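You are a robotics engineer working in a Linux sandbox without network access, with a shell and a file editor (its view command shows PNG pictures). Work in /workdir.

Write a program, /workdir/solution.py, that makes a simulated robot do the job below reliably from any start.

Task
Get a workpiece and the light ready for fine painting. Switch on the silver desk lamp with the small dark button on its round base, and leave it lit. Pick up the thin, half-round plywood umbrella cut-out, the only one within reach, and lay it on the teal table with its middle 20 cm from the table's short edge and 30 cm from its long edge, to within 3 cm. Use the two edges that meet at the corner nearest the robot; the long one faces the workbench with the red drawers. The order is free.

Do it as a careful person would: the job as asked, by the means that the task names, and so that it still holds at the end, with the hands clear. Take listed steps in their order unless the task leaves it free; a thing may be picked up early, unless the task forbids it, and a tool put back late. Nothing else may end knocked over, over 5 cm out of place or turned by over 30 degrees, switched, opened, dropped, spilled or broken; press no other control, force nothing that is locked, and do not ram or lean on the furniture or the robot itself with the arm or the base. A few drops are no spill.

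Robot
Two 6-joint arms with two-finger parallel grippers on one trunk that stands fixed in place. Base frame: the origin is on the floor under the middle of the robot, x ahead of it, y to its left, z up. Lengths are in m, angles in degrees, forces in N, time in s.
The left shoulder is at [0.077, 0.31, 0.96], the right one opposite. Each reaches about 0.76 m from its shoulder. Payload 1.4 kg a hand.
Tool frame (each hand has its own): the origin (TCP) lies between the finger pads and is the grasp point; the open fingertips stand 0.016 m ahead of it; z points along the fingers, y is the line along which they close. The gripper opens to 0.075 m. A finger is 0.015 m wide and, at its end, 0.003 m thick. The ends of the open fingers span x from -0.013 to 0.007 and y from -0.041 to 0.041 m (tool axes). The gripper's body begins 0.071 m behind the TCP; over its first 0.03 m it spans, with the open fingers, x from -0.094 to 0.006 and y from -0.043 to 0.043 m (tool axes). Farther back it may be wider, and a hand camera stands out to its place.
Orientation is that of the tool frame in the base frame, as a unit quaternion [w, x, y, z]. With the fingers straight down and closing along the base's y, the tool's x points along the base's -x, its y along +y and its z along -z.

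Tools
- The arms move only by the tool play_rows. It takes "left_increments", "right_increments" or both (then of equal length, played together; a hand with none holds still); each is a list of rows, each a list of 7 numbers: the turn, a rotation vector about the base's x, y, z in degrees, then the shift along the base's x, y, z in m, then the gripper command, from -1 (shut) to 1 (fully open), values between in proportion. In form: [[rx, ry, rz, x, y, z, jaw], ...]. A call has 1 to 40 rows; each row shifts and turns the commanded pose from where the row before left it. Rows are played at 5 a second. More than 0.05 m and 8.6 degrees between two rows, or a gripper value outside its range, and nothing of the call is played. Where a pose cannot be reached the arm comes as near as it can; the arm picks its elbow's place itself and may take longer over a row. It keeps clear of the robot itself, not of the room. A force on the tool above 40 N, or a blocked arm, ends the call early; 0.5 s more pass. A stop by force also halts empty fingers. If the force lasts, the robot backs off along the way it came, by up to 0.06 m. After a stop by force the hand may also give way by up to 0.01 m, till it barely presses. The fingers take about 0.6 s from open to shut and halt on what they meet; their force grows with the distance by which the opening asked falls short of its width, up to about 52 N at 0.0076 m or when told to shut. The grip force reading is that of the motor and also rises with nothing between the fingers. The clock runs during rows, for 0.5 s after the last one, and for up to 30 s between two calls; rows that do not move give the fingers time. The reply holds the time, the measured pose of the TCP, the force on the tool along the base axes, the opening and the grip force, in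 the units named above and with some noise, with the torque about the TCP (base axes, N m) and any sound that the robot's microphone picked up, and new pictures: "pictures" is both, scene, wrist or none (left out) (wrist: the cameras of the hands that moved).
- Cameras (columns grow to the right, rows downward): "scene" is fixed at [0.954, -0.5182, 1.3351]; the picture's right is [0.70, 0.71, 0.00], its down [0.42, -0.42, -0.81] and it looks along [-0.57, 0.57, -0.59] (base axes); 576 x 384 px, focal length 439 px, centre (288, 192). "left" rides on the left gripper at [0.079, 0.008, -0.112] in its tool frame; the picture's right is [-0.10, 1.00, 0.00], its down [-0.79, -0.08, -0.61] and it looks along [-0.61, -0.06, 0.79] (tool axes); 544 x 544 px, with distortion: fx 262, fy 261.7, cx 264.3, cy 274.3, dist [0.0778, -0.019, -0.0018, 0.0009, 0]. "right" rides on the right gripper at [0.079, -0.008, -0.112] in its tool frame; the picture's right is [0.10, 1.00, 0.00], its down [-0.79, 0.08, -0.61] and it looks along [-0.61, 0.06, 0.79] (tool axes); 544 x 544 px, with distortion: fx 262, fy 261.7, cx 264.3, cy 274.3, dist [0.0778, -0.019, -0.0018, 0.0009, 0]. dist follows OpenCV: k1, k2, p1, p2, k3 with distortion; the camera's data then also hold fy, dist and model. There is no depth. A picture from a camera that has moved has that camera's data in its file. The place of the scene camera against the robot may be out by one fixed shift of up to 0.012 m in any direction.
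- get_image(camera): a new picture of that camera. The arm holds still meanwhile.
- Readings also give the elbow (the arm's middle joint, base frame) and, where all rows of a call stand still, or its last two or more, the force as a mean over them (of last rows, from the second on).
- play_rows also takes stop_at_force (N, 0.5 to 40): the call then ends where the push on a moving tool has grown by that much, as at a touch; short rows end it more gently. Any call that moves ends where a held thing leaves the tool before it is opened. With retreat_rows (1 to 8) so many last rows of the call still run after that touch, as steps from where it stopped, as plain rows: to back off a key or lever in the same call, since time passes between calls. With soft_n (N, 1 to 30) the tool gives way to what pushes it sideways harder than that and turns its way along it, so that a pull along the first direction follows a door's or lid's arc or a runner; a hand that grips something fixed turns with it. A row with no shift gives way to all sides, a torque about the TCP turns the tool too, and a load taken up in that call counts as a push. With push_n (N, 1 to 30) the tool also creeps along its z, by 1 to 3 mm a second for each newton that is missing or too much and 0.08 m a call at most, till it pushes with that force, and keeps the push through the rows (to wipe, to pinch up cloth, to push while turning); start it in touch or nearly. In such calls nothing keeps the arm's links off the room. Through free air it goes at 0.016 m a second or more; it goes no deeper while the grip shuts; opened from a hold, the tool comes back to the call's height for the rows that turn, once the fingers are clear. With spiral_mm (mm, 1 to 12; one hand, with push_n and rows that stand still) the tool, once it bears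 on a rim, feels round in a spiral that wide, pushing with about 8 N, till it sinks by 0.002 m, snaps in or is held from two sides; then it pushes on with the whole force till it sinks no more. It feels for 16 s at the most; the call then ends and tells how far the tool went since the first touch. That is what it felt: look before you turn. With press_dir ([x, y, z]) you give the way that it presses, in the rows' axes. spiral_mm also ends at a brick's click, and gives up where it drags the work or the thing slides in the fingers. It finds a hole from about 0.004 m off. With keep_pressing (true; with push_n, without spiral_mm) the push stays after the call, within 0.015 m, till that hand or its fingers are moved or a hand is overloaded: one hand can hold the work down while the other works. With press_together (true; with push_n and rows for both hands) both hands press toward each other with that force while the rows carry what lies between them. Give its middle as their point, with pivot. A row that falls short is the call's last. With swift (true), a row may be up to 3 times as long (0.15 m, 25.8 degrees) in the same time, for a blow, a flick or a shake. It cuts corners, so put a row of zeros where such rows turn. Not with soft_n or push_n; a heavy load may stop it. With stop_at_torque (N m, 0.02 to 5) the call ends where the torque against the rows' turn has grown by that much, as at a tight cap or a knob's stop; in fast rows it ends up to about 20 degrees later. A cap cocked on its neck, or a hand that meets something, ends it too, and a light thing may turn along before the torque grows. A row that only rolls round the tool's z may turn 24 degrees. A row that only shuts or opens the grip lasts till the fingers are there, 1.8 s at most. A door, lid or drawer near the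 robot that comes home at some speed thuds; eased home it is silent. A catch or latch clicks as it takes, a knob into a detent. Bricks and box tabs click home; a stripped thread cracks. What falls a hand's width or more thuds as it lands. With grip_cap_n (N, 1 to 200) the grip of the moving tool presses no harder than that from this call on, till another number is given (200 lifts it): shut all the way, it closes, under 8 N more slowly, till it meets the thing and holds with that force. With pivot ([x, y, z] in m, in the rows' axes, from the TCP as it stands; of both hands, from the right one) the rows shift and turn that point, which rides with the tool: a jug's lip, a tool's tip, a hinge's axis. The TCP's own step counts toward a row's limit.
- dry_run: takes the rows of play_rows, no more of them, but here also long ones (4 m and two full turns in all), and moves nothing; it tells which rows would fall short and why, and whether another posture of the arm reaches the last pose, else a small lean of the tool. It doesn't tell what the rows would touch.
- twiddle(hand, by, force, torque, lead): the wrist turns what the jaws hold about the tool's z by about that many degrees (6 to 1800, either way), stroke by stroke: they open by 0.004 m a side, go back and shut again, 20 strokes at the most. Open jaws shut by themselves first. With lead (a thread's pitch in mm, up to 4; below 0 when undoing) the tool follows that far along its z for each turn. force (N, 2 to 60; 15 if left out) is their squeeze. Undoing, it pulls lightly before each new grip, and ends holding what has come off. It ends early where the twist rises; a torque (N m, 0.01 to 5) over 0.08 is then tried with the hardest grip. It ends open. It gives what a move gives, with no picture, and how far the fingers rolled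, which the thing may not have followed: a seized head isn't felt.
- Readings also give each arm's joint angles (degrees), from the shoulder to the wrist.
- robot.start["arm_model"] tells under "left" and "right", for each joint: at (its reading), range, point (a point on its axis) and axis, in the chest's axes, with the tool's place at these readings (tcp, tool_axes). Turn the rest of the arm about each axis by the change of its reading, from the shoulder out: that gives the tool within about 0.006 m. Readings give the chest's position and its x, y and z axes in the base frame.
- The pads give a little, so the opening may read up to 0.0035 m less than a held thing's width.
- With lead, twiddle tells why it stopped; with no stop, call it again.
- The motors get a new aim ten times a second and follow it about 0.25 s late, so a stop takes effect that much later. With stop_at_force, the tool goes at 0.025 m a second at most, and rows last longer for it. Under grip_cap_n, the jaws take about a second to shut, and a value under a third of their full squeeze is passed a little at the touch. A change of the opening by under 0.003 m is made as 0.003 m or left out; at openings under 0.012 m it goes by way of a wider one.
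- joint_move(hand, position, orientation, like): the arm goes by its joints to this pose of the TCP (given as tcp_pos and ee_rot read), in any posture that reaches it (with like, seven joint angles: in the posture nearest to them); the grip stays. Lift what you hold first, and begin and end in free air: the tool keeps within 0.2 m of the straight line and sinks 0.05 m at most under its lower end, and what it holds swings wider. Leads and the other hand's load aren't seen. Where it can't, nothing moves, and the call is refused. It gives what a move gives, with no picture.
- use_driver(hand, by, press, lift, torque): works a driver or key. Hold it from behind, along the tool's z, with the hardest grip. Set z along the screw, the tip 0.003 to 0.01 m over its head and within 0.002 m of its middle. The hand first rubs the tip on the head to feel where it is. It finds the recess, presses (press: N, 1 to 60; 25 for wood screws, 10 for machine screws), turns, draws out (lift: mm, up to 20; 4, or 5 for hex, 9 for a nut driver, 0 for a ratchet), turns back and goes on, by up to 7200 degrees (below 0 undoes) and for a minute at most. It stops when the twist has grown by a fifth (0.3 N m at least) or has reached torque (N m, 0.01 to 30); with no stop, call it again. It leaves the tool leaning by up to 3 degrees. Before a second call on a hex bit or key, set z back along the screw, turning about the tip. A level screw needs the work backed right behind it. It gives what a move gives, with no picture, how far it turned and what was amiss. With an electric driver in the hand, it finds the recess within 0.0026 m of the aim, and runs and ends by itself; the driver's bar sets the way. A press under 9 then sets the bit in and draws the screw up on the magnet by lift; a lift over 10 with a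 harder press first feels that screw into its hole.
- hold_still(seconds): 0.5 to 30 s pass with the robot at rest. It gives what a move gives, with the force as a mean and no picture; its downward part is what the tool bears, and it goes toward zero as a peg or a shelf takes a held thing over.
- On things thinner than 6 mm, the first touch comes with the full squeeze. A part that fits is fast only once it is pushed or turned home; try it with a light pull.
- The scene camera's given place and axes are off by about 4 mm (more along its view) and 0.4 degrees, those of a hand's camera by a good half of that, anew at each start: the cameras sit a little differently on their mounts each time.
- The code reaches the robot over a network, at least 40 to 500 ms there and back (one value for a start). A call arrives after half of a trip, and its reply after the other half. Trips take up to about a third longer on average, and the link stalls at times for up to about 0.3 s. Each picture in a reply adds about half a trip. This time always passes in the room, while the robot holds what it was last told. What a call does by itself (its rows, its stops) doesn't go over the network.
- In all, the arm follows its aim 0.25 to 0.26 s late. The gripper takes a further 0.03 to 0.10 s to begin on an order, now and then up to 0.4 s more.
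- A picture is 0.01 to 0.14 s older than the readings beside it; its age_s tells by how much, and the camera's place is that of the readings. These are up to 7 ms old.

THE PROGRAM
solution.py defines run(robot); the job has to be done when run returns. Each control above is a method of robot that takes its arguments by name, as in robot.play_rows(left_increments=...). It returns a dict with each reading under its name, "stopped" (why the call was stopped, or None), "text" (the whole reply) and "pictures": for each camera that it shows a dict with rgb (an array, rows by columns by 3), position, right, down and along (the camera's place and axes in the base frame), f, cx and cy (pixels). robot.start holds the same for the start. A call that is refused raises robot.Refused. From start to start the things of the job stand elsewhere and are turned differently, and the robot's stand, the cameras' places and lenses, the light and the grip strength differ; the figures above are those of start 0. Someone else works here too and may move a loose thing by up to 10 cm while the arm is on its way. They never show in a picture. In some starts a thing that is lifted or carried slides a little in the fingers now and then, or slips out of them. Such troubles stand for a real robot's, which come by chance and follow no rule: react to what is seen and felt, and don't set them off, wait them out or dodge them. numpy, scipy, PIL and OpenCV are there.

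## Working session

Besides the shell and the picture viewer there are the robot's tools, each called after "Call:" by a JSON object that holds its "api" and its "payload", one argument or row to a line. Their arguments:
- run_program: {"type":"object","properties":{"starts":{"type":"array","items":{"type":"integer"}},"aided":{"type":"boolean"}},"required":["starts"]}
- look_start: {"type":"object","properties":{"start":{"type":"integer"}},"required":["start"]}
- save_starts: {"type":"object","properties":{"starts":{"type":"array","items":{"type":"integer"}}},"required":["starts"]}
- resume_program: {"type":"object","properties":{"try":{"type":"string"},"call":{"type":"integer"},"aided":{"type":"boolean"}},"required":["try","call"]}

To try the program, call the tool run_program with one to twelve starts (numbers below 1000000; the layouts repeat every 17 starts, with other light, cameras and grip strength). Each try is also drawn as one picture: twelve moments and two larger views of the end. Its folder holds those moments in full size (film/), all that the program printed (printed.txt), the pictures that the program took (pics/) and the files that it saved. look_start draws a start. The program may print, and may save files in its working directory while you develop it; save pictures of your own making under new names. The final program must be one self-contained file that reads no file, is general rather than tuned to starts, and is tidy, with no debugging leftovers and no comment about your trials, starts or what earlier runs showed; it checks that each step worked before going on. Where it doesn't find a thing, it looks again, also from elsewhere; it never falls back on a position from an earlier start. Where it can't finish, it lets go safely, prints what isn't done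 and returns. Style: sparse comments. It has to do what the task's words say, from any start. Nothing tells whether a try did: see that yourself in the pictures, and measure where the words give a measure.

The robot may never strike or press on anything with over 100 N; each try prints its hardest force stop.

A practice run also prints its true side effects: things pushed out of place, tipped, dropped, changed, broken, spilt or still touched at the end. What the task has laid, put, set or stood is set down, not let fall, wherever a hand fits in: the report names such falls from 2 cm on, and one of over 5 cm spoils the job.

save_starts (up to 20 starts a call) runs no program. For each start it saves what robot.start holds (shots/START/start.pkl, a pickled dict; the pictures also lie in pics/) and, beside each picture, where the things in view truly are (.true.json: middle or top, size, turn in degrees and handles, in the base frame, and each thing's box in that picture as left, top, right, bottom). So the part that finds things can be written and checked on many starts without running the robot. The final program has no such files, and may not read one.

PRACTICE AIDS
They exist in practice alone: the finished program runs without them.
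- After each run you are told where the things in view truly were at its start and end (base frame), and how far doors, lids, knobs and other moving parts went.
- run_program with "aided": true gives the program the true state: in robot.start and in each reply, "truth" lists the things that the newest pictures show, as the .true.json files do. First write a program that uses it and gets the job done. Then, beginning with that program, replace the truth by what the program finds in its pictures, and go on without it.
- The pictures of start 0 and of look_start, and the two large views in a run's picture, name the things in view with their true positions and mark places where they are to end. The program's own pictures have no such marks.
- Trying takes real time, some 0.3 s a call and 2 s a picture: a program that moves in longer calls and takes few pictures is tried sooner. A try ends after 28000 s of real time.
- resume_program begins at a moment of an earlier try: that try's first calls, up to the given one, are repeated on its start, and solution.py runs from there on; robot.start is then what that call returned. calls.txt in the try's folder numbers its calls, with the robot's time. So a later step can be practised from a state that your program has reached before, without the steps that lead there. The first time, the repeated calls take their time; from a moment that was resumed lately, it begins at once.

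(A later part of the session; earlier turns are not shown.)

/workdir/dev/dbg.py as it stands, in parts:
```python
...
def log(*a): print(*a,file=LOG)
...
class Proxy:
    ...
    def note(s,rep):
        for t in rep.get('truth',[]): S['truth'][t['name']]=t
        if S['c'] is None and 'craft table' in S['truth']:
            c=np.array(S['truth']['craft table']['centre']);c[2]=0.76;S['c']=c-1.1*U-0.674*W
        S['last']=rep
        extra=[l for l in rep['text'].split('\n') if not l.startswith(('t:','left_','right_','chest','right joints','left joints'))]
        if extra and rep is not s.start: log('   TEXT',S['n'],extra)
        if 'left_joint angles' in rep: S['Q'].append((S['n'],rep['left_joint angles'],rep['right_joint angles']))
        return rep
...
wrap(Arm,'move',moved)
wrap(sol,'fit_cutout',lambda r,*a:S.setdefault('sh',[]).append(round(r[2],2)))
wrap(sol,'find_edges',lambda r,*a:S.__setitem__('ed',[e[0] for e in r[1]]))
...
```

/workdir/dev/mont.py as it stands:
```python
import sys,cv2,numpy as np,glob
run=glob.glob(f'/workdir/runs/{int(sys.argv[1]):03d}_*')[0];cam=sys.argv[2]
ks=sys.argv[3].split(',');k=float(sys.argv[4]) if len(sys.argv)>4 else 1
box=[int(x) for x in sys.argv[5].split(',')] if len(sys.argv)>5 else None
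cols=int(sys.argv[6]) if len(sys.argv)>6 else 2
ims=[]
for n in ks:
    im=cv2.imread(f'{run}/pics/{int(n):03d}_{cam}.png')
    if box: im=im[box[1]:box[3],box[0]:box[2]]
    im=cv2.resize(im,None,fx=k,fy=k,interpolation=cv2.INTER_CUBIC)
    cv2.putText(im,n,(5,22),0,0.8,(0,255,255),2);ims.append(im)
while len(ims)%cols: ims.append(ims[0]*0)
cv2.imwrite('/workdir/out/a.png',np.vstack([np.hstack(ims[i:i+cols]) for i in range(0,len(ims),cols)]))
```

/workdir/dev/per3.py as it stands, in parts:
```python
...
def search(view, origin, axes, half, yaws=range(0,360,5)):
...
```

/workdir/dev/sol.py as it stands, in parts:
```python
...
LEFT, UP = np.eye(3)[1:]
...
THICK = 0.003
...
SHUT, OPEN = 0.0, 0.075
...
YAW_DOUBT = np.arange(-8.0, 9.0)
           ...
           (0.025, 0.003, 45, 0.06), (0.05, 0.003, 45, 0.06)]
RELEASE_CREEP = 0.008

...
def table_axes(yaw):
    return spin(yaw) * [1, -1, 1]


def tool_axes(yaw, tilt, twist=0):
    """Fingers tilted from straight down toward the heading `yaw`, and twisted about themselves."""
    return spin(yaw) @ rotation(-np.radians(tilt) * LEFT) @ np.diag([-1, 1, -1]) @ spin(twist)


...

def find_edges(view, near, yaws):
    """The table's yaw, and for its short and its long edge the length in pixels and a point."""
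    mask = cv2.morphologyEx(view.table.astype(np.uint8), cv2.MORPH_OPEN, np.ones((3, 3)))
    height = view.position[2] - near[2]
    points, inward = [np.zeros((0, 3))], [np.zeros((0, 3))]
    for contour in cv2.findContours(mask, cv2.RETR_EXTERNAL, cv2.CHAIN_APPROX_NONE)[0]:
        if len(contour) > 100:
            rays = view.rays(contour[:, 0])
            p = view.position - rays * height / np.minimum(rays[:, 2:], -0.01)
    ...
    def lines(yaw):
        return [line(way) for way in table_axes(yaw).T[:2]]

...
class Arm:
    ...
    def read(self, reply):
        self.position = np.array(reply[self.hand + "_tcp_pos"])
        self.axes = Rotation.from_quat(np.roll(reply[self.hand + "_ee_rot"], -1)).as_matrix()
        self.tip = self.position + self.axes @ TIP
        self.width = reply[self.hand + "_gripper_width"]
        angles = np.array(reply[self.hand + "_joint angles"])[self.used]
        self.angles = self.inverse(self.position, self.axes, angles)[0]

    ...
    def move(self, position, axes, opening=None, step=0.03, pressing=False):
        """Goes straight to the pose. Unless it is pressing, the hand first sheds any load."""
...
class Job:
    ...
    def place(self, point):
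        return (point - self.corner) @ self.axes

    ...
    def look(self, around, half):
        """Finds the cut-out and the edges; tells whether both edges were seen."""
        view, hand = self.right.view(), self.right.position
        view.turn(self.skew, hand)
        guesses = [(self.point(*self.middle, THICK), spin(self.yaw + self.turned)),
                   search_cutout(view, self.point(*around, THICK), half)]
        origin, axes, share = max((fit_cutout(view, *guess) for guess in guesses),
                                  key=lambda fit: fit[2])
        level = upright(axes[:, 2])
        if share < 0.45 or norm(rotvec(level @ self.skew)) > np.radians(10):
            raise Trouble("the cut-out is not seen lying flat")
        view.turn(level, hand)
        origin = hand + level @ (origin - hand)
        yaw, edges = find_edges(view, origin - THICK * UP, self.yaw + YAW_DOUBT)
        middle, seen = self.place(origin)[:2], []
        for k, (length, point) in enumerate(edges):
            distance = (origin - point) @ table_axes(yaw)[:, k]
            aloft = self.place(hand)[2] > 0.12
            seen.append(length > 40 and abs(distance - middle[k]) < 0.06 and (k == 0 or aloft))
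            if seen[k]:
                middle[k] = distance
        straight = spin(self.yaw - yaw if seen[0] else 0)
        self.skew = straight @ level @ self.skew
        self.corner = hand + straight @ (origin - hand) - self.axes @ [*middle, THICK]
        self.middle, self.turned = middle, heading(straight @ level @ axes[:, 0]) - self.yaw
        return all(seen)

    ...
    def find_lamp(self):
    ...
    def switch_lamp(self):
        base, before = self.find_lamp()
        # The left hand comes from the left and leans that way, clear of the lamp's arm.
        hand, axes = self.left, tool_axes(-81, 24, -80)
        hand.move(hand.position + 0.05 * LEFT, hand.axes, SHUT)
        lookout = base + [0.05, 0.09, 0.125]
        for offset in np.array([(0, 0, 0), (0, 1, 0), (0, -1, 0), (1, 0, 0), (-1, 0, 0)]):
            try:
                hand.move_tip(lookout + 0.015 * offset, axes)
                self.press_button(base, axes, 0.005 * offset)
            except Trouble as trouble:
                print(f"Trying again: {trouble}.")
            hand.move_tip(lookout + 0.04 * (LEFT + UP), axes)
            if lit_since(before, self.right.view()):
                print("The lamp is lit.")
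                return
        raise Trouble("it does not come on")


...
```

Call:
{"api": "run_program", "payload": {
  "starts": [0],
  "aided": true
}}

```text
start 0: the program ran to its end; ended at 101 s after 55 calls; force stops 0; side effects: none; picture: runs/023_start0/film.png
truly, at the start (base frame, m): desk lamp switch middle [0.44, 0.109, 0.782], slid to -0.0 (shut 0.0, open 0.002); wooden umbrella middle [0.657, -0.201, 0.761], turned 45.0 degrees; craft table middle [1.532, 0.377, 0.739], turned 45.0 degrees; desk lamp middle [0.501, 0.049, 0.988], turned 79.0 degrees; desk lamp cord middle [0.582, 0.242, 0.768]; desk lamp plug middle [0.659, 0.331, 0.845], turned 45.0 degrees
truly, at the end (base frame, m): desk lamp switch middle [0.44, 0.109, 0.782], slid to -0.0 (shut 0.0, open 0.002); wooden umbrella middle [0.643, 0.013, 0.761], turned 38.0 degrees; craft table middle [1.532, 0.377, 0.739], turned 45.0 degrees; desk lamp middle [0.501, 0.049, 0.988], turned 79.0 degrees; desk lamp cord middle [0.582, 0.242, 0.768]; desk lamp plug middle [0.659, 0.331, 0.845], turned 45.0 degrees; art brush middle [0.818, -0.149, 0.853], turned 43.0 degrees; art brush middle [0.827, -0.158, 0.853], turned 47.0 degrees; brush pot middle [0.834, -0.142, 0.818], turned 45.0 degrees; ink pad middle [0.778, -0.283, 0.768], turned 45.0 degrees; glue bottle middle [0.856, 0.219, 0.847], turned 55.0 degrees; water jug middle [0.849, 0.042, 0.865], turned -115.0 degrees; ball of twine middle [0.834, 0.382, 0.795], turned 45.0 degrees
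truly, parts that move: desk lamp switch slides from 0 (shut) to 2 (open) mm: -0 at the start, -0 to 0.9 on the way, -0 at the end
Trying again: the cut-out is not seen lying flat.
The cut-out lies 21.2 cm from the short edge and 30.1 cm from the long edge.
The lamp is lit.
```

```bash
cd /workdir; cat runs/023_start0/log.txt | cut -c1-190
```

```text
TABLE yaw 44.7 [-14 17 0]
SURVEY 
    1 r at [-32 300 187] err [-2 0 -3] rot [-0.2  0.7 -0.1] F [-3.0, -0.5, -0.7] w 0.0000 sag [ 0.1 -0.3  0.  -0.2 -0.   0. ]  
   TEXT 2 ['taken']
 LOOK 2 share [np.float64(0.02), np.float64(0.98)] edges [521, 74] True mid [71 467] y-0.1 TRUE [73 464 1] y0.0 t0 skew [ 1.8 -2.   1.8] dc [3 1 -4]
    3 r at [34 447 80] err [-0 -0 1] rot [-0.  -0.2  0.1] F [-4.4, -1.2, 0.7] w 0.0000 sag [ 0.1 -0.1 -0.3  0.1 -0.   0.1]  
   TEXT 4 ['taken']
 LOOK 4 share [np.float64(0.89), np.float64(0.89)] edges [311, 61] False mid [70 463] y-0.8 TRUE [73 464 1] y0.0 t0 skew [ 1.4 -1.3  1.1] dc [7 1 -4]
    5 r at [43 458 44] err [-1 -1 0] rot [-0.2 -0.   0.1] F [-6.3, 0.3, 0.7] w 0.0000 sag [ 0.   0.1 -0.5  0.2 -0.1  0.2]  
   TEXT 6 ['taken']
PRINT Trying again: the cut-out is not seen lying flat.
WITHDRAW 
    7 r at [32 443 105] err [3 3 6] rot [ 0.2 -1.   0.1] F [3.5, -0.3, -0.7] w 0.0000 sag [ 0.1  0.2 -0.1  0.3 -0.   0.3]  
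SURVEY 
    8 r at [-31 299 188] err [-1 -1 -2] rot [ 0.   0.3 -0.1] F [1.2, -0.1, -2.0] w 0.0000 sag [ 0.1  0.3 -0.4  0.4  0.   0.2]  
   TEXT 9 ['taken']
 LOOK 9 share [np.float64(0.03), np.float64(0.41), np.float64(0.04), np.float64(0.98)] edges [538, 77] True mid [116 389] y-6.4 TRUE [116 388 1] y-6.0 t0 skew [ 1.7 -1.7  1.4] dc [3 1 -4]
   10 r at [76 371 77] err [-0 -2 -2] rot [-0.2  0.5  0.2] F [-5.0, -2.3, 0.5] w 0.0000 sag [ 0.   0.1 -0.2  0.1 -0.   0.2]  
   TEXT 11 ['taken']
 LOOK 11 share [np.float64(0.96), np.float64(0.96)] edges [205, 27] False mid [115 387] y-7.1 TRUE [116 388 1] y-6.0 t0 skew [ 1.7 -0.8  0.8] dc [5 1 -5]
   12 r at [86 380 42] err [-2 -2 -2] rot [-0.1  0.6 -0.1] F [-5.6, -1.6, 1.3] w 0.0000 sag [-0.1  0.1 -0.3 -0.2 -0.1  0.1]  
   TEXT 13 ['taken']
 LOOK 13 share [np.float64(0.8), np.float64(0.8)] edges [214, 44] False mid [113 390] y-9.1 TRUE [116 388 1] y-6.0 t0 skew [ 1.6 -0.7 -0.9] dc [6 2 -5]
SLIDE [-66 0]
   14 r at [84 384 27] err [-2 -1 -3] rot [-0.4  0.6 -0.1] F [-4.9, -1.0, 0.8] w 0.0000 sag [-0.1 -0.  -0.3 -0.6 -0.3  0.1]  
   15 r at [96 391 17] err [10 6 17] rot [ 0.9 -3.   0.1] F [-3.7, -0.5, 3.0] w 0.0000 sag [-0.1 -0.  -0.3 -0.6 -0.3  0.1] P 
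   16 r at [35 392 16] err [15 7 16] rot [ 1.3 -3.6  0.1] F [4.8, 1.1, 0.0] w 0.0000 sag [-0.1 -0.  -0.3 -0.6 -0.3  0.1] P 
   17 r at [21 387 17] err [14 9 16] rot [ 1.2 -3.3  0. ] F [4.5, 2.4, -0.5] w 0.0000 sag [-0.1 -0.  -0.3 -0.6 -0.3  0.1] P 
   18 r at [22 388 49] err [2 2 2] rot [ 0.4 -0.5 -0.1] F [-1.1, -0.3, -1.2] w 0.0000 sag [-0.   0.  -0.2 -0.3 -0.1 -0. ]  
   19 r at [12 375 75] err [1 0 1] rot [-0.  -0.6  0.5] F [-0.5, -0.5, -2.2] w 0.0000 sag [-0.   0.1 -0.3  0.  -0.1  0.3]  
   TEXT 20 ['taken']
 LOOK 20 share [np.float64(0.96), np.float64(0.96)] edges [280, 61] False mid [48 387] y-6.7 TRUE [51 387 1] y-6.0 t0 skew [ 1.7 -1.2  1.3] dc [5 1 -4]
PICK_UP 
   21 r at [-50 388 54] err [-0 1 -1] rot [ 0.1  0.2 -0.4] F [-2.9, 1.6, 1.8] w 0.0000 sag [-0.  -0.  -0.4  0.2 -0.2  0. ]  
   TEXT 22 ['taken']
 LOOK 22 share [np.float64(0.94), np.float64(0.94)] edges [261, 36] False mid [46 390] y-6.8 TRUE [51 387 1] y-6.0 t0 skew [ 0.4 -3.4  1.3] dc [8 1 -6]
   23 r at [-73 391 40] err [-0 1 -0] rot [ 0.1  0.3 -0.3] F [0.2, -0.2, 2.3] w 0.0000 sag [ 0.  -0.  -0.4  0.2 -0.3 -0.2]  
   24 r at [-73 391 8] err [0 1 0] rot [-0.3 -0.3  0.1] F [-1.1, 1.2, 3.4] w 0.0749 sag [ 0.  -0.  -0.2  0.  -0.3  0.1]  
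   25 r at [-22 389 9] err [0 -1 1] rot [-0.  -0.4  0.2] F [-2.8, -0.6, 2.8] w 0.0749 sag [-0.  -0.  -0.2  0.3 -0.2  0.1]  
   26 r at [-22 389 50] err [-0 -1 -2] rot [ 0.1  0.6 -0.2] F [2.2, -0.9, -3.2] w 0.0021 sag [-0.  -0.  -0.2  0.3 -0.2  0.1] P 
CARRY [-68 -1]
   27 r at [-0 375 62] err [0 -0 -1] rot [0.  0.4 0.1] F [-0.2, -0.9, -1.9] w 0.0021 sag [-0.  -0.1 -0.1 -0.  -0.1  0.1]  
   28 r at [123 299 62] err [-1 0 -2] rot [-0.1  0.3 -0. ] F [-2.7, -1.2, 2.7] w 0.0021 sag [-0.  -0.1 -0.1 -0.2 -0.1  0.1]  
LAY_DOWN 
   29 r at [124 299 57] err [1 0 2] rot [ 0.3 -0.9 -0. ] F [-1.6, -0.9, -2.6] w 0.0021 sag [-0.  -0.1 -0.2  0.5 -0.2  0.1]  
   30 r at [128 299 55] err [-1 -0 -1] rot [0.1 0.2 0.3] F [0.8, -0.9, -1.6] w 0.0198 sag [-0.  -0.1 -0.2  0.5 -0.2  0.1] P 
   31 r at [131 299 48] err [-2 -1 -2] rot [-0.1  0.5 -0.1] F [-0.4, -0.6, -2.2] w 0.0398 sag [-0.  -0.1 -0.2  0.5 -0.2  0.1] P 
   32 r at [136 299 42] err [-1 -1 -0] rot [-0.   0.3  0.2] F [-5.9, -1.8, 1.4] w 0.0598 sag [-0.  -0.1 -0.2  0.5 -0.2  0.1] P 
   33 r at [127 300 36] err [2 0 1] rot [ 0.5 -0.3  0.1] F [3.8, 1.5, -2.6] w 0.0598 sag [-0.  -0.1 -0.2  0.5 -0.2  0.1] P 
   34 r at [100 300 35] err [-0 -1 0] rot [-0.1 -0.1 -0.2] F [5.1, 2.0, -1.7] w 0.0598 sag [-0.  -0.1 -0.2  0.5 -0.2  0.1] P 
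WITHDRAW 
   35 r at [67 301 83] err [0 1 1] rot [ 0.1 -0.2 -0.3] F [2.6, 0.7, -1.7] w 0.0598 sag [ 0.  -0.  -0.3  0.7 -0.2 -0.1]  
SURVEY 
   36 r at [-32 298 191] err [-2 -2 1] rot [0.  0.8 0.1] F [4.1, 0.6, -0.6] w 0.0000 sag [ 0.  -0.1 -0.1  0.1 -0.1 -0.1]  
   TEXT 37 ['taken']
 LOOK 37 share [np.float64(0.0), np.float64(0.82)] edges [538, 87] True mid [212 301] y-8.2 TRUE [214 303 1] y-7.0 t0 skew [ 1.9 -1.9  1.3] dc [2 4 -0]
PRINT The cut-out lies 21.2 cm from the short edge and 30.1 cm from the long edge.
   38 r at [-30 301 192] err [0 1 2] rot [ 0.  -0.3  0.2] F [5.5, 1.5, 1.4] w 0.0000 sag [ 0.   0.  -0.1  0.1 -0.   0.1]  
   TEXT 39 ['taken']
BASE [81 90 0]
   40 l at [291 -312 232] err [-1 -1 -2] rot [-0.1  0.2  0.2] F [-2.3, -3.5, -1.7] w 0.0000 sag [ 0.1 -0.  -0.2  0.1 -0.  -0. ]  
   41 l at [183 57 138] err [-1 1 -1] rot [ 0.  -0.1 -0.3] F [-5.7, 1.3, -0.3] w 0.0000 sag [ 0.  -0.1 -0.2  0.2 -0.   0. ]  
PRESS_BUTTON 
   TEXT 42 ['taken']
 BUTTON 42 [3 -10 -1]
   43 l at [134 93 95] err [-1 2 1] rot [ 0.1 -0.1 -0.1] F [-0.5, 0.6, 1.1] w 0.0000 sag [-0.2 -0.2  0.1  0.1 -0.2 -0.1]  
   TEXT 44 ['taken']
 BUTTON 44 [-1 -9 -1]
   45 l at [133 86 68] err [-0 -1 -1] rot [ 0.1  0.1 -0.1] F [0.3, -1.2, 0.9] w 0.0000 sag [-0.2 -0.2  0.   0.  -0.2 -0. ]  
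   TEXT 46 ['taken']
 BUTTON 46 [-0 -6 -1]
   47 l at [133 69 63] err [1 0 2] rot [-0.1 -0.4  0.1] F [4.5, -1.1, -0.7] w 0.0000 sag [-0.2  0.  -0.1  0.2 -0.2 -0.1]  
   48 l at [132 72 53] err [-1 -2 -2] rot [0.  0.3 0. ] F [-4.7, 1.8, 0.7] w 0.0000 sag [-0.2  0.  -0.1  0.2 -0.2 -0.1] P 
   49 l at [134 74 51] err [-1 -1 -1] rot [0.  0.3 0. ] F [-4.2, 2.0, -0.2] w 0.0000 sag [-0.2  0.  -0.1  0.2 -0.2 -0.1] P 
   50 l at [134 76 47] err [-0 -2 -1] rot [ 0.   0.4 -0. ] F [-4.4, 1.7, 0.8] w 0.0000 sag [-0.2  0.  -0.1  0.2 -0.2 -0.1] P 
   51 l at [135 78 44] err [-0 -2 -1] rot [ 0.   0.4 -0. ] F [-3.9, 1.5, 1.0] w 0.0000 sag [-0.2  0.  -0.1  0.2 -0.2 -0.1] P 
   TEXT 52 ['heard: click']
   52 l at [135 79 43] err [-1 -4 1] rot [ 0.1  0.5 -0. ] F [-4.1, 1.8, 2.4] w 0.0000 sag [-0.2  0.  -0.1  0.2 -0.2 -0.1] P 
   53 l at [134 77 72] err [-1 -2 -0] rot [ 0.1  0.5 -0.1] F [0.1, 0.2, -2.3] w 0.0000 sag [-0.2  0.  -0.2 -0.  -0.2 -0. ]  
   54 l at [214 26 177] err [2 -1 -2] rot [0.1 0.5 0.4] F [-0.9, -0.3, -0.2] w 0.0000 sag [ 0.  -0.2 -0.1 -0.1 -0.2 -0.1]  
   TEXT 55 ['taken']
LIT True 0.73 [0.06 0.19 0.26 0.3 ]
PRINT The lamp is lit.
```

```bash
cd /workdir; ls runs/023_start0/pics | grep png | tr '\n' ' '; python dev/mont.py 23 right 2,4,6,13,22,37 0.8 0,0,544,544 3
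```

```text
000_left.png 000_right.png 000_scene.png 002_right.png 005_right.png 007_right.png 011_right.png 014_right.png 016_right.png 025_right.png 028_right.png 048_right.png 050_right.png 054_left.png 056_left.png 058_left.png 069_right.png [ WARN:0@0.046] global loadsave.cpp:275 findDecoder imread_('/workdir/runs/023_start0/pics/004_right.png'): can't open/read file: check file path/integrity
Traceback (most recent call last):
  File "/workdir/dev/mont.py", line 9, in <module>
    if box: im=im[box[1]:box[3],box[0]:box[2]]
               ~~^^^^^^^^^^^^^^^^^^^^^^^^^^^^^
TypeError: 'NoneType' object is not subscriptable
```

View /workdir/runs/023_start0/film.png

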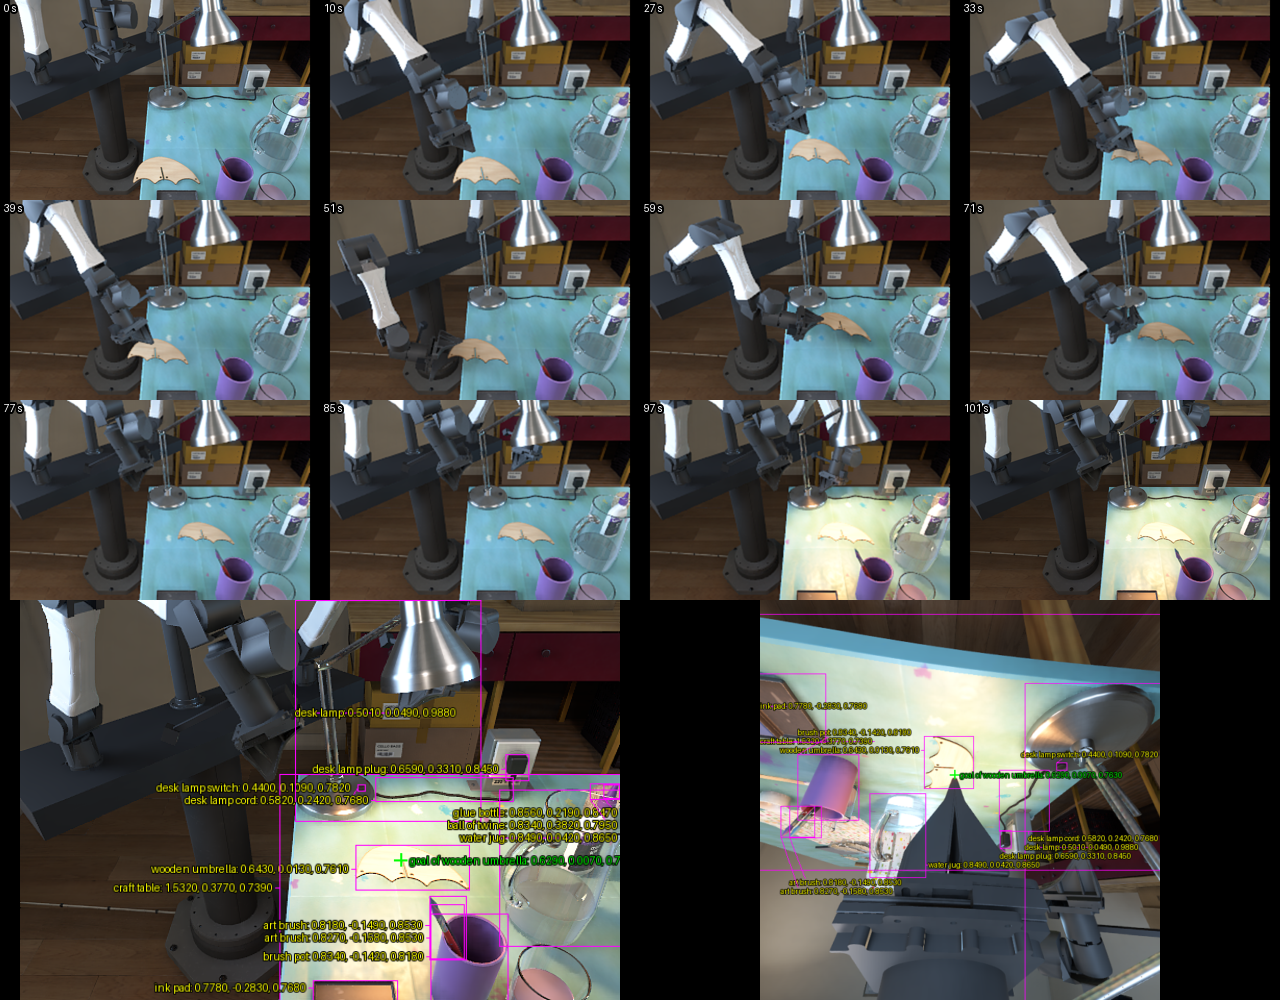

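```bash
cd /workdir; python dev/mont.py 23 right 2,5,7,16,28,48 0.8 0,0,544,544 3; head -12 runs/023_start0/calls.txt
```

```text
1 3.5 s play_rows
2 3.5 s get_image
3 10.1 s play_rows
4 10.1 s get_image
5 12.1 s play_rows
6 12.2 s get_image
7 14.2 s play_rows
8 20.1 s play_rows
9 20.2 s get_image
10 26.5 s play_rows
11 26.6 s get_image
12 28.6 s play_rows
```

View /workdir/out/a.png

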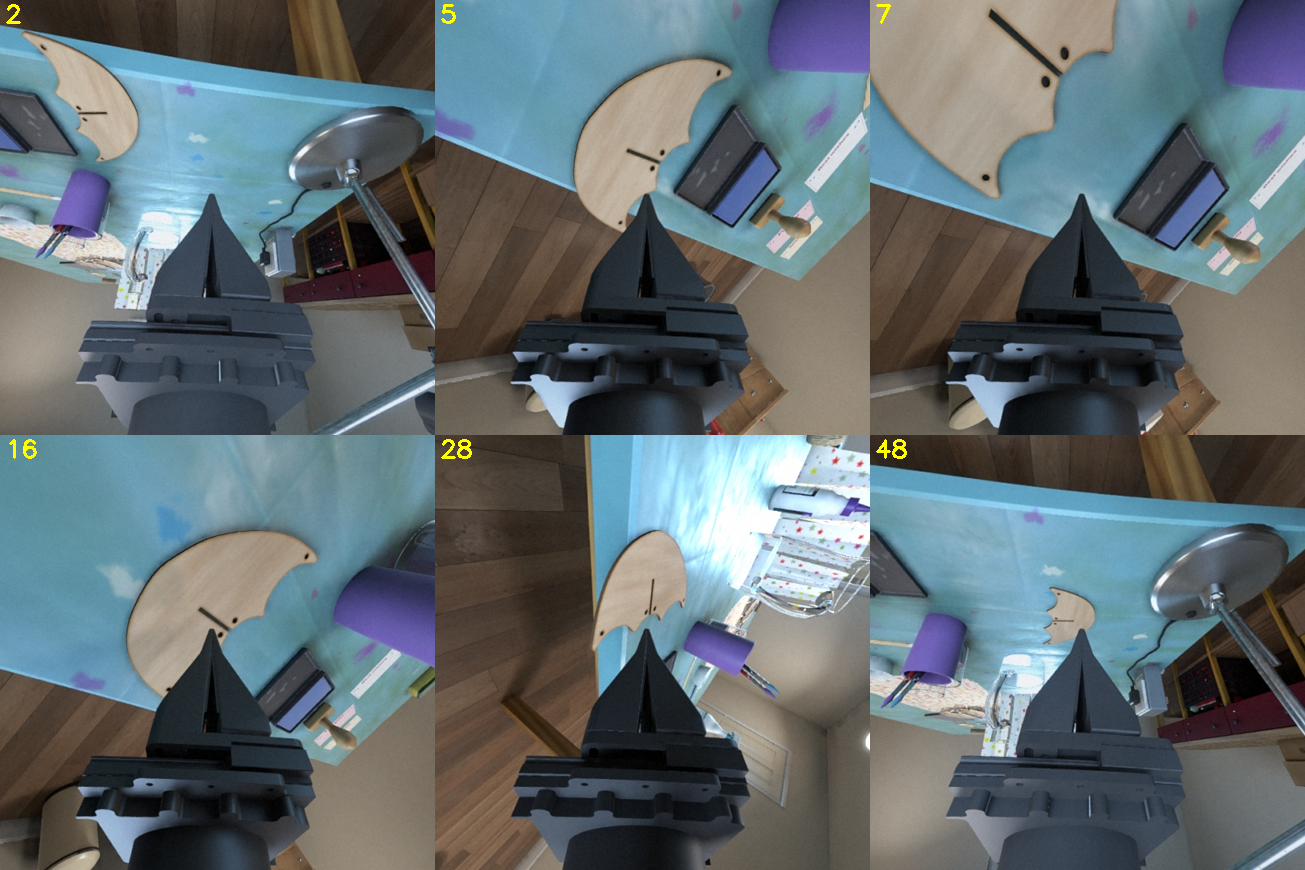

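```bash
cd /workdir/dev; sed -i "s/'chest','right joints'/'taken','chest','right joints'/; s/append(round(r\[2\],2))/append(float(round(r[2],2)))/" dbg.py; cat > sm.sh <<'E'
#!/bin/bash
for d in /workdir/runs/$(printf %03d $1)_start${2:-*}; do echo "== $(basename $d)"; grep -E "LOOK|PRINT|TEXT|LIT|BUTTON [0-9]|Error|SLIDE" $d/log.txt | sed 's/ LOOK //; s/share //; s/edges //; s/, /,/g; s/ False / F /; s/ True / T /' | cut -c1-150; done
E
chmod +x sm.sh
```

```text
(no output)
```

Call:
{"api": "run_program", "payload": {
  "starts": [2,1,10,5,7,139],
  "aided": true
}}

```text
start 2: the program ran to its end; ended at 86 s after 49 calls; force stops 0; side effects: none; picture: runs/024_start2/film.png
truly, at the start (base frame, m): desk lamp switch middle [0.333, 0.143, 0.782], slid to -0.0 (shut 0.0, open 0.002); wooden umbrella middle [0.563, -0.134, 0.761], turned 45.0 degrees; craft table middle [1.426, 0.413, 0.739], turned 45.0 degrees; desk lamp middle [0.395, 0.085, 0.988], turned 80.0 degrees; desk lamp cord middle [0.475, 0.277, 0.768]; desk lamp plug middle [0.553, 0.366, 0.845], turned 45.0 degrees; art brush middle [0.712, -0.114, 0.853], turned 44.0 degrees; art brush middle [0.721, -0.123, 0.853], turned 46.0 degrees; ink pad middle [0.672, -0.248, 0.768], turned 45.0 degrees; brush pot middle [0.728, -0.106, 0.818], turned 45.0 degrees; water jug middle [0.742, 0.078, 0.865], turned -115.0 degrees; glue bottle middle [0.75, 0.254, 0.847], turned 55.0 degrees
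truly, at the end (base frame, m): desk lamp switch middle [0.333, 0.143, 0.782], slid to -0.0 (shut 0.0, open 0.002); wooden umbrella middle [0.535, 0.045, 0.761], turned 46.0 degrees; craft table middle [1.426, 0.413, 0.739], turned 45.0 degrees; desk lamp middle [0.395, 0.085, 0.988], turned 80.0 degrees; desk lamp cord middle [0.475, 0.277, 0.768]; desk lamp plug middle [0.553, 0.366, 0.845], turned 45.0 degrees; art brush middle [0.712, -0.114, 0.853], turned 43.0 degrees; art brush middle [0.721, -0.123, 0.853], turned 47.0 degrees; brush pot middle [0.728, -0.106, 0.818], turned 45.0 degrees; ink pad middle [0.672, -0.248, 0.768], turned 45.0 degrees; glue bottle middle [0.75, 0.254, 0.847], turned 55.0 degrees; water jug middle [0.742, 0.078, 0.865], turned -115.0 degrees
truly, parts that move: desk lamp switch slides from 0 (shut) to 2 (open) mm: -0 at the start, -0 to 0.6 on the way, -0 at the end
The cut-out lies 20.8 cm from the short edge and 30.2 cm from the long edge.
The lamp is lit.

start 1: the program ran to its end; ended at 88 s after 49 calls; force stops 0; side effects: none; picture: runs/024_start1/film.png
truly, at the start (base frame, m): desk lamp switch middle [0.403, 0.143, 0.782], slid to -0.0 (shut 0.0, open 0.002); wooden umbrella middle [0.607, -0.151, 0.761], turned 45.0 degrees; craft table middle [1.496, 0.413, 0.739], turned 45.0 degrees; desk lamp middle [0.466, 0.085, 0.988], turned 80.0 degrees; desk lamp cord middle [0.546, 0.277, 0.768]; desk lamp plug middle [0.624, 0.366, 0.845], turned 45.0 degrees; water jug middle [0.813, 0.078, 0.865], turned -115.0 degrees; glue bottle middle [0.82, 0.254, 0.847], turned 55.0 degrees; art brush middle [0.782, -0.114, 0.853], turned 44.0 degrees; art brush middle [0.791, -0.123, 0.853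], turned 46.0 degrees; ink pad middle [0.743, -0.248, 0.768], turned 45.0 degrees
truly, at the end (base frame, m): desk lamp switch middle [0.403, 0.143, 0.782], slid to -0.0 (shut 0.0, open 0.002); wooden umbrella middle [0.607, 0.046, 0.761], turned 44.0 degrees; craft table middle [1.496, 0.413, 0.739], turned 45.0 degrees; desk lamp middle [0.466, 0.085, 0.988], turned 80.0 degrees; desk lamp cord middle [0.546, 0.277, 0.768]; desk lamp plug middle [0.624, 0.366, 0.845], turned 45.0 degrees; art brush middle [0.782, -0.114, 0.853], turned 43.0 degrees; art brush middle [0.791, -0.123, 0.853], turned 47.0 degrees; brush pot middle [0.799, -0.106, 0.818], turned 45.0 degrees; ink pad middle [0.743, -0.248, 0.768], turned 45.0 degrees; glue bottle middle [0.82, 0.254, 0.847], turned 55.0 degrees; water jug middle [0.813, 0.078, 0.865], turned -115.0 degrees
truly, parts that move: desk lamp switch slides from 0 (shut) to 2 (open) mm: -0 at the start, -0 to 1.3 on the way, -0 at the end
The cut-out lies 21.0 cm from the short edge and 30.1 cm from the long edge.
The lamp is lit.

start 10: the program ran to its end; ended at 96 s after 49 calls; force stops 0; side effects: none; picture: runs/024_start10/film.png
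truly, at the start (base frame, m): desk lamp switch middle [0.368, 0.037, 0.782], slid to -0.0 (shut 0.0, open 0.002); wooden umbrella middle [0.583, -0.261, 0.761], turned 45.0 degrees; craft table middle [1.461, 0.307, 0.739], turned 45.0 degrees; desk lamp middle [0.431, -0.021, 0.988], turned 80.0 degrees; desk lamp plug middle [0.588, 0.26, 0.845], turned 45.0 degrees; desk lamp cord middle [0.511, 0.171, 0.768]; art brush middle [0.747, -0.22, 0.853], turned 44.0 degrees
truly, at the end (base frame, m): desk lamp switch middle [0.368, 0.037, 0.782], slid to -0.0 (shut 0.0, open 0.002); wooden umbrella middle [0.568, -0.059, 0.761], turned 47.0 degrees; craft table middle [1.461, 0.307, 0.739], turned 45.0 degrees; desk lamp middle [0.431, -0.021, 0.988], turned 80.0 degrees; desk lamp cord middle [0.511, 0.171, 0.768]; desk lamp plug middle [0.588, 0.26, 0.845], turned 45.0 degrees; art brush middle [0.747, -0.22, 0.853], turned 43.0 degrees; art brush middle [0.756, -0.229, 0.853], turned 47.0 degrees; brush pot middle [0.764, -0.212, 0.818], turned 45.0 degrees; ink pad middle [0.707, -0.354, 0.768], turned 45.0 degrees; glue bottle middle [0.785, 0.148, 0.847], turned 55.0 degrees; water jug middle [0.778, -0.028, 0.865], turned -115.0 degrees; ball of twine middle [0.764, 0.311, 0.795], turned 45.0 degrees
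truly, parts that move: desk lamp switch slides from 0 (shut) to 2 (open) mm: -0 at the start, -0 to 0.8 on the way, -0 at the end
The cut-out lies 20.8 cm from the short edge and 29.8 cm from the long edge.
The lamp is lit.

start 5: the program ran to its end; ended at 130 s after 71 calls; force stops 0; side effects: none; picture: runs/024_start5/film.png
truly, at the start (base frame, m): desk lamp switch middle [0.333, 0.143, 0.782], slid to -0.0 (shut 0.0, open 0.002); wooden umbrella middle [0.559, -0.127, 0.761], turned 45.0 degrees; craft table middle [1.426, 0.413, 0.739], turned 45.0 degrees; desk lamp middle [0.395, 0.085, 0.988], turned 80.0 degrees; desk lamp cord middle [0.475, 0.277, 0.768]; desk lamp plug middle [0.553, 0.366, 0.845], turned 45.0 degrees; art brush middle [0.712, -0.114, 0.853], turned 44.0 degrees; art brush middle [0.721, -0.123, 0.853], turned 46.0 degrees; ink pad middle [0.672, -0.248, 0.768], turned 45.0 degrees; brush pot middle [0.728, -0.106, 0.818], turned 45.0 degrees; water jug middle [0.742, 0.078, 0.865], turned -115.0 degrees; glue bottle middle [0.75, 0.254, 0.847], turned 55.0 degrees
truly, at the end (base frame, m): desk lamp switch middle [0.333, 0.143, 0.782], slid to -0.0 (shut 0.0, open 0.002); wooden umbrella middle [0.531, 0.041, 0.761], turned 45.0 degrees; craft table middle [1.426, 0.413, 0.739], turned 45.0 degrees; desk lamp middle [0.395, 0.085, 0.988], turned 80.0 degrees; desk lamp cord middle [0.475, 0.277, 0.768]; desk lamp plug middle [0.553, 0.366, 0.845], turned 45.0 degrees; art brush middle [0.712, -0.114, 0.853], turned 43.0 degrees; art brush middle [0.721, -0.123, 0.853], turned 47.0 degrees; brush pot middle [0.728, -0.106, 0.818], turned 45.0 degrees; ink pad middle [0.672, -0.248, 0.768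], turned 45.0 degrees; glue bottle middle [0.75, 0.254, 0.847], turned 55.0 degrees; water jug middle [0.742, 0.078, 0.865], turned -115.0 degrees; ball of twine middle [0.728, 0.417, 0.795], turned 45.0 degrees
truly, parts that move: desk lamp switch slides from 0 (shut) to 2 (open) mm: -0 at the start, -0 to 1.5 on the way, -0 at the end
The cut-out lies 20.3 cm from the short edge and 30.3 cm from the long edge.
The lamp is lit.

start 7: the program ran to its end; ended at 98 s after 50 calls; force stops 0; side effects: none; picture: runs/024_start7/film.png
truly, at the start (base frame, m): desk lamp switch middle [0.368, 0.108, 0.782], slid to -0.0 (shut 0.0, open 0.002); wooden umbrella middle [0.597, -0.199, 0.761], turned 45.0 degrees; craft table middle [1.461, 0.377, 0.739], turned 45.0 degrees; desk lamp cord middle [0.511, 0.241, 0.768]; desk lamp plug middle [0.588, 0.331, 0.845], turned 45.0 degrees; desk lamp middle [0.431, 0.05, 0.988], turned 80.0 degrees; ball of twine middle [0.764, 0.382, 0.795], turned 45.0 degrees; glue bottle middle [0.785, 0.219, 0.847], turned 55.0 degrees; art brush middle [0.747, -0.149, 0.853], turned 44.0 degrees; art brush middle [0.756, -0.158, 0.853], turned 46.0 degrees; ink pad middle [0.707, -0.283, 0.768], turned 45.0 degrees
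truly, at the end (base frame, m): desk lamp switch middle [0.368, 0.108, 0.782], slid to -0.0 (shut 0.0, open 0.002); wooden umbrella middle [0.557, 0.007, 0.761], turned 41.0 degrees; craft table middle [1.461, 0.377, 0.739], turned 45.0 degrees; desk lamp middle [0.431, 0.05, 0.988], turned 80.0 degrees; desk lamp cord middle [0.511, 0.241, 0.768]; desk lamp plug middle [0.588, 0.331, 0.845], turned 45.0 degrees; art brush middle [0.747, -0.149, 0.853], turned 43.0 degrees; art brush middle [0.756, -0.158, 0.853], turned 47.0 degrees; brush pot middle [0.764, -0.142, 0.818], turned 45.0 degrees; ink pad middle [0.707, -0.283, 0.768], turned 45.0 degrees; glue bottle middle [0.785, 0.219, 0.847], turned 55.0 degrees; water jug middle [0.778, 0.042, 0.865], turned -115.0 degrees; ball of twine middle [0.764, 0.382, 0.795], turned 45.0 degrees
truly, parts that move: desk lamp switch slides from 0 (shut) to 2 (open) mm: -0 at the start, -0 to 1.4 on the way, -0 at the end
The cut-out lies 19.7 cm from the short edge and 29.4 cm from the long edge.
The lamp is lit.

start 139: the program ran to its end; ended at 88 s after 49 calls; force stops 0; side effects: none; picture: runs/024_start139/film.png
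truly, at the start (base frame, m): desk lamp switch middle [0.368, 0.108, 0.782], slid to -0.0 (shut 0.0, open 0.002); wooden umbrella middle [0.6, -0.154, 0.761], turned 45.0 degrees; craft table middle [1.461, 0.377, 0.739], turned 45.0 degrees; desk lamp middle [0.431, 0.05, 0.988], turned 80.0 degrees; desk lamp cord middle [0.511, 0.241, 0.768]; desk lamp plug middle [0.588, 0.331, 0.845], turned 45.0 degrees
truly, at the end (base frame, m): desk lamp switch middle [0.368, 0.108, 0.782], slid to -0.0 (shut 0.0, open 0.002); wooden umbrella middle [0.557, 0.002, 0.761], turned 43.0 degrees; craft table middle [1.461, 0.377, 0.739], turned 45.0 degrees; desk lamp middle [0.431, 0.05, 0.988], turned 80.0 degrees; desk lamp cord middle [0.511, 0.241, 0.768]; desk lamp plug middle [0.588, 0.331, 0.845], turned 45.0 degrees; art brush middle [0.747, -0.149, 0.853], turned 43.0 degrees; art brush middle [0.756, -0.158, 0.853], turned 47.0 degrees; brush pot middle [0.764, -0.142, 0.818], turned 45.0 degrees; ink pad middle [0.707, -0.283, 0.768], turned 45.0 degrees; glue bottle middle [0.785, 0.219, 0.847], turned 55.0 degrees; water jug middle [0.778, 0.042, 0.865], turned -115.0 degrees
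truly, parts that move: desk lamp switch slides from 0 (shut) to 2 (open) mm: -0 at the start, -0 to 1.1 on the way, -0 at the end
The cut-out lies 19.4 cm from the short edge and 29.8 cm from the long edge.
The lamp is lit.
```

```bash
cd /workdir; dev/sm.sh 24
```

```text
== 024_start1
2 [0.01,0.98] [502,94] T mid [71 447] y0.0 TRUE [73 444 1] y0.0 t0 skew [ 1.2 -0.6  3.1] dc [0 0 -4]
4 [0.92,0.92] [284,55] F mid [70 446] y-0.7 TRUE [73 444 1] y0.0 t0 skew [ 0.4 -0.6  2.2] dc [0 1 -3]
6 [0.27,0.76] [312,60] F mid [144 462] y-2.6 TRUE [147 458 1] y-1.0 t0 skew [ 0.6 -0.7  2.1] dc [-0 1 -2]
SLIDE [-100 0]
13 [0.92,0.92] [322,70] F mid [49 460] y-1.6 TRUE [51 458 1] y-1.0 t0 skew [ 0.6 -0.4  2.2] dc [0 1 -2]
15 [0.96,0.96] [255,29] F mid [47 460] y-1.2 TRUE [51 458 1] y-1.0 t0 skew [-0.1 -3.   2.5] dc [3 1 -4]
30 [0.0,0.8] [538,92] T mid [210 301] y-1.7 TRUE [212 305 1] y-1.0 t0 skew [ 1.1 -0.8  2.6] dc [-0 5 -1]
PRINT The cut-out lies 21.0 cm from the short edge and 30.1 cm from the long edge.
 BUTTON 35 [-3 -2 -1]
 BUTTON 37 [-3 -4 -1]
 BUTTON 39 [-3 -3 -1]
   TEXT 46 ['heard: click']
LIT T 0.71 [0.06 0.16 0.22 0.26]
PRINT The lamp is lit.
== 024_start10
2 [0.0,0.98] [538,88] T mid [76 456] y-0.0 TRUE [78 455 1] y0.0 t0 skew [1.7 1.2 2.9] dc [4 0 -3]
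4 [0.76,0.76] [325,74] F mid [75 457] y-1.0 TRUE [78 455 1] y0.0 t0 skew [1.4 2.  2.2] dc [1 1 1]
6 [0.71,0.71] [299,70] F mid [74 458] y-1.3 TRUE [78 455 1] y0.0 t0 skew [1.7 2.  2.2] dc [1 1 2]
SLIDE [-30 0]
14 [0.8,0.8] [360,64] F mid [47 459] y-1.1 TRUE [49 456 1] y0.0 t0 skew [1.4 2.  2.4] dc [-0 1 2]
16 [0.96,0.96] [247,35] F mid [45 458] y-0.3 TRUE [49 456 1] y0.0 t0 skew [ 1.7 -1.6  2.6] dc [2 0 -4]
31 [0.0,0.76] [538,90] T mid [208 298] y0.7 TRUE [210 301 1] y2.0 t0 skew [1.7 1.2 2.5] dc [4 4 0]
PRINT The cut-out lies 20.8 cm from the short edge and 29.8 cm from the long edge.
 BUTTON 36 [-3 -5 -1]
 BUTTON 38 [-3 -3 -1]
 BUTTON 40 [-2 -3 -1]
   TEXT 46 ['heard: click']
LIT T 0.73 [0.06 0.16 0.23 0.27]
PRINT The lamp is lit.
== 024_start139
2 [0.0,0.98] [538,82] T mid [115 443] y-0.2 TRUE [116 441 1] y0.0 t0 skew [-2.8  2.9  1.1] dc [2 -3 3]
4 [0.85,0.85] [270,86] F mid [114 438] y-1.4 TRUE [116 441 1] y0.0 t0 skew [-1.7  4.2 -0.7] dc [1 -2 11]
6 [0.8,0.8] [233,77] F mid [112 438] y-3.2 TRUE [116 441 1] y0.0 t0 skew [-1.7  4.2 -2.6] dc [3 -1 12]
SLIDE [-68 0]
13 [0.94,0.94] [298,54] F mid [49 439] y-0.8 TRUE [51 440 1] y0.0 t0 skew [-1.6  3.6  0. ] dc [1 -3 14]
15 [0.95,0.95] [245,36] F mid [49 440] y-0.4 TRUE [51 440 1] y0.0 t0 skew [-0.2  2.9  0.3] dc [-11 -3 12]
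30 [0.0,0.79] [538,85] T mid [194 298] y-3.1 TRUE [196 300 1] y-2.0 t0 skew [-2.7  2.6  0.6] dc [2 0 8]
PRINT The cut-out lies 19.4 cm from the short edge and 29.8 cm from the long edge.
 BUTTON 35 [-4 -1 -1]
 BUTTON 37 [-2 -3 -1]
 BUTTON 39 [-2 -3 -1]
   TEXT 46 ['heard: click']
LIT T 0.76 [0.09 0.18 0.24 0.28]
PRINT The lamp is lit.
== 024_start2
2 [0.0,0.98] [538,77] T mid [102 454] y0.0 TRUE [103 451 1] y0.0 t0 skew [ 1.2 -0.5  1.4] dc [0 1 -4]
4 [0.88,0.88] [264,26] F mid [102 450] y-1.1 TRUE [103 451 1] y0.0 t0 skew [1.7 0.5 0.6] dc [-1 1 -4]
6 [0.76,0.76] [230,71] F mid [103 450] y1.5 TRUE [103 451 1] y0.0 t0 skew [1.7 0.5 3.2] dc [-2 -0 -4]
SLIDE [-61 0]
14 [0.94,0.94] [311,60] F mid [42 444] y-0.5 TRUE [44 446 1] y0.0 t0 skew [ 1.7 -0.2  0.9] dc [0 1 -3]
16 [0.94,0.94] [236,41] F mid [40 447] y0.1 TRUE [44 446 1] y0.0 t0 skew [ 0.7 -2.2  1.8] dc [1 -0 -5]
31 [0.0,0.78] [538,73] T mid [208 302] y0.4 TRUE [210 304 1] y1.0 t0 skew [ 1.3 -0.7  1.2] dc [-1 6 1]
PRINT The cut-out lies 20.8 cm from the short edge and 30.2 cm from the long edge.
 BUTTON 36 [0 6 -1]
 BUTTON 38 [-2 -2 -1]
 BUTTON 40 [-4 -2 -1]
   TEXT 46 ['heard: click']
LIT T 0.75 [0.08 0.17 0.24 0.29]
PRINT The lamp is lit.
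== 024_start5
2 [0.0,0.98] [538,80] T mid [104 447] y0.0 TRUE [105 443 1] y0.0 t0 skew [ 4.6 -1.6 -3.5] dc [-4 8 -11]
4 [0.98,0.97] [277,64] F mid [104 434] y-1.3 TRUE [105 443 1] y0.0 t0 skew [ 5.3 -2.4 -4.4] dc [-2 9 -14]
6 [0.17,0.68] [235,60] F mid [180 425] y-2.5 TRUE [183 436 1] y0.0 t0 skew [ 5.  -3.3 -5.5] dc [2 11 -12]
SLIDE [-136 0]
13 [0.95,0.95] [221,47] F mid [65 423] y0.3 TRUE [66 435 1] y1.0 t0 skew [ 4.8 -3.5 -4. ] dc [-0 10 -13]
15 [0.94,0.94] [247,57] F mid [65 423] y0.3 TRUE [66 435 1] y1.0 t0 skew [ 4.9 -3.3 -4.1] dc [-1 10 -13]
17 [0.8,0.8] [215,54] F mid [64 425] y0.1 TRUE [66 435 1] y1.0 t0 skew [ 4.6 -3.5 -4.1] dc [-1 10 -12]
SLIDE [-21 0]
25 [0.94,0.94] [284,82] F mid [42 424] y0.0 TRUE [43 437 1] y1.0 t0 skew [ 4.9 -3.4 -4. ] dc [-1 10 -13]
27 [0.91,0.91] [219,42] F mid [39 429] y-0.3 TRUE [43 437 1] y1.0 t0 skew [ 2.8 -2.6 -2.8] dc [3 8 -12]
42 [0.0,0.76] [538,78] T mid [224 305] y-0.3 TRUE [226 308 1] y0.0 t0 skew [ 4.5 -2.  -3.8] dc [-6 14 -5]
44 [0.84,0.87] [167,47] F mid [222 295] y0.8 TRUE [226 308 1] y0.0 t0 skew [ 5.7 -1.7 -3. ] dc [-1 13 -12]
SLIDE [-24 -5]
52 [0.79,0.79] [538,74] T mid [203 303] y-1.1 TRUE [204 304 1] y0.0 t0 skew [ 4.8 -2.2 -3.9] dc [-5 13 -4]
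PRINT The cut-out lies 20.3 cm from the short edge and 30.3 cm from the long edge.
 BUTTON 57 [1 7 -1]
 BUTTON 59 [0 2 -1]
 BUTTON 61 [-1 1 -1]
   TEXT 68 ['heard: click']
LIT T 0.77 [0.09 0.17 0.25 0.29]
PRINT The lamp is lit.
== 024_start7
2 [0.0,0.98] [538,75] T mid [81 472] y-0.0 TRUE [82 470 1] y0.0 t0 skew [-2.4  2.3  0.6] dc [8 -6 0]
4 [0.24,0.61] [329,51] F mid [124 422] y-4.5 TRUE [127 414 1] y-3.0 t0 skew [-0.7  2.9 -0.3] dc [4 -4 6]
6 [0.78,0.78] [213,95] F mid [125 419] y-2.0 TRUE [127 414 1] y-3.0 t0 skew [-1.2  3.5  1.5] dc [4 -5 5]
SLIDE [-82 0]
14 [0.94,0.94] [324,94] F mid [47 417] y-3.6 TRUE [49 412 1] y-3.0 t0 skew [-1.5  2.9 -0.1] dc [3 -4 6]
16 [0.95,0.95] [243,24] F mid [45 417] y-3.4 TRUE [49 412 1] y-3.0 t0 skew [-0.4  2.1 -0.1] dc [-0 -4 7]
31 [0.0,0.78] [538,63] T mid [197 294] y-5.1 TRUE [199 296 1] y-4.0 t0 skew [-2.   2.   0.6] dc [8 -2 5]
PRINT The cut-out lies 19.7 cm from the short edge and 29.4 cm from the long edge.
 BUTTON 36 [-7 -1 -1]
 BUTTON 38 [-7 0 -1]
 BUTTON 40 [-5 2 -1]
   TEXT 47 ['heard: click']
LIT T 0.76 [0.08 0.17 0.24 0.28]
PRINT The lamp is lit.
```

```bash
cd /workdir/dev; python - <<'E'
s=open('sol.py').read()
def rep(a,b):
    global s
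    assert s.count(a)==1,(s.count(a),a)
    s=s.replace(a,b)
rep('RELEASE_CREEP = 0.008','RELEASE_CREEP = 0.015')
rep('def find_edges(view, near, yaws):','def find_edges(view, near, yaws, sides=2):')
rep('table_axes(yaw).T[:2]]','table_axes(yaw).T[:sides]]')
rep('''        yaw, edges = find_edges(view, origin - THICK * UP, self.yaw + YAW_DOUBT)
''','''        sides = 2 if self.place(hand)[2] > 0.12 else 1
        yaw, edges = find_edges(view, origin - THICK * UP, self.yaw + YAW_DOUBT, sides)
''')
rep('''            aloft = self.place(hand)[2] > 0.12
            seen.append(length > 40 and abs(distance - middle[k]) < 0.06 and (k == 0 or aloft))
''','''            seen.append(length > 40 and abs(distance - middle[k]) < 0.06)
''')
rep('tells whether both edges were seen','tells whether the edges were seen')
rep('''        base, before = self.find_lamp()
        # The left hand comes from the left and leans that way, clear of the lamp's arm.
        hand, axes = self.left, tool_axes(-81, 24, -80)
        hand.move(hand.position + 0.05 * LEFT, hand.axes, SHUT)
        lookout = base + [0.05, 0.09, 0.125]
        for offset in np.array([(0, 0, 0), (0, 1, 0), (0, -1, 0), (1, 0, 0), (-1, 0, 0)]):
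            try:
''','''        # The left hand comes from the left and leans that way, clear of the lamp's arm.
        hand, axes = self.left, tool_axes(-81, 24, -80)
        hand.move(hand.position + 0.05 * LEFT, hand.axes, SHUT)
        for offset in np.array([(0, 0, 0), (0, 1, 0), (0, -1, 0), (1, 0, 0), (-1, 0, 0)]):
            base, before = self.find_lamp()
            lookout = base + [0.05, 0.09, 0.125]
            try:
''')
open('sol.py','w').write(s)
E
cat > one.py <<'E'
import sys,glob,re
for d in sorted(glob.glob('/workdir/runs/%03d_start*'%int(sys.argv[1]))):
    L=open(d+'/log.txt').read().split('\n')
    looks=[l for l in L if 'LOOK' in l]
    sh=[max(eval(re.search(r'share (\[.*?\])',l).group(1))[-2:]) for l in looks]
    tr=[re.search(r'(mid \[.*?\]).*(TRUE \[.*?\])?',l).group(1)+' '+(re.search(r'TRUE \[.*?\]',l).group(0) if 'TRUE' in l else '') for l in looks[-1:]]
    print(d.split('start')[1],*tr,'minshare',min(sh+[9]),'slides',sum('SLIDE' in l for l in L),'picks',sum('PICK_UP' in l for l in L),'press',sum('PRESS_B' in l for l in L),*[l[4:14] for l in L if l.startswith('LIT')],
      *[l.strip()[:150] for l in L if 'Trying' in l or 'Not done' in l or ('TEXT' in l and 'click' not in l) or 'Error' in l],sep=' ')
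E
```

```text
(no output)
```

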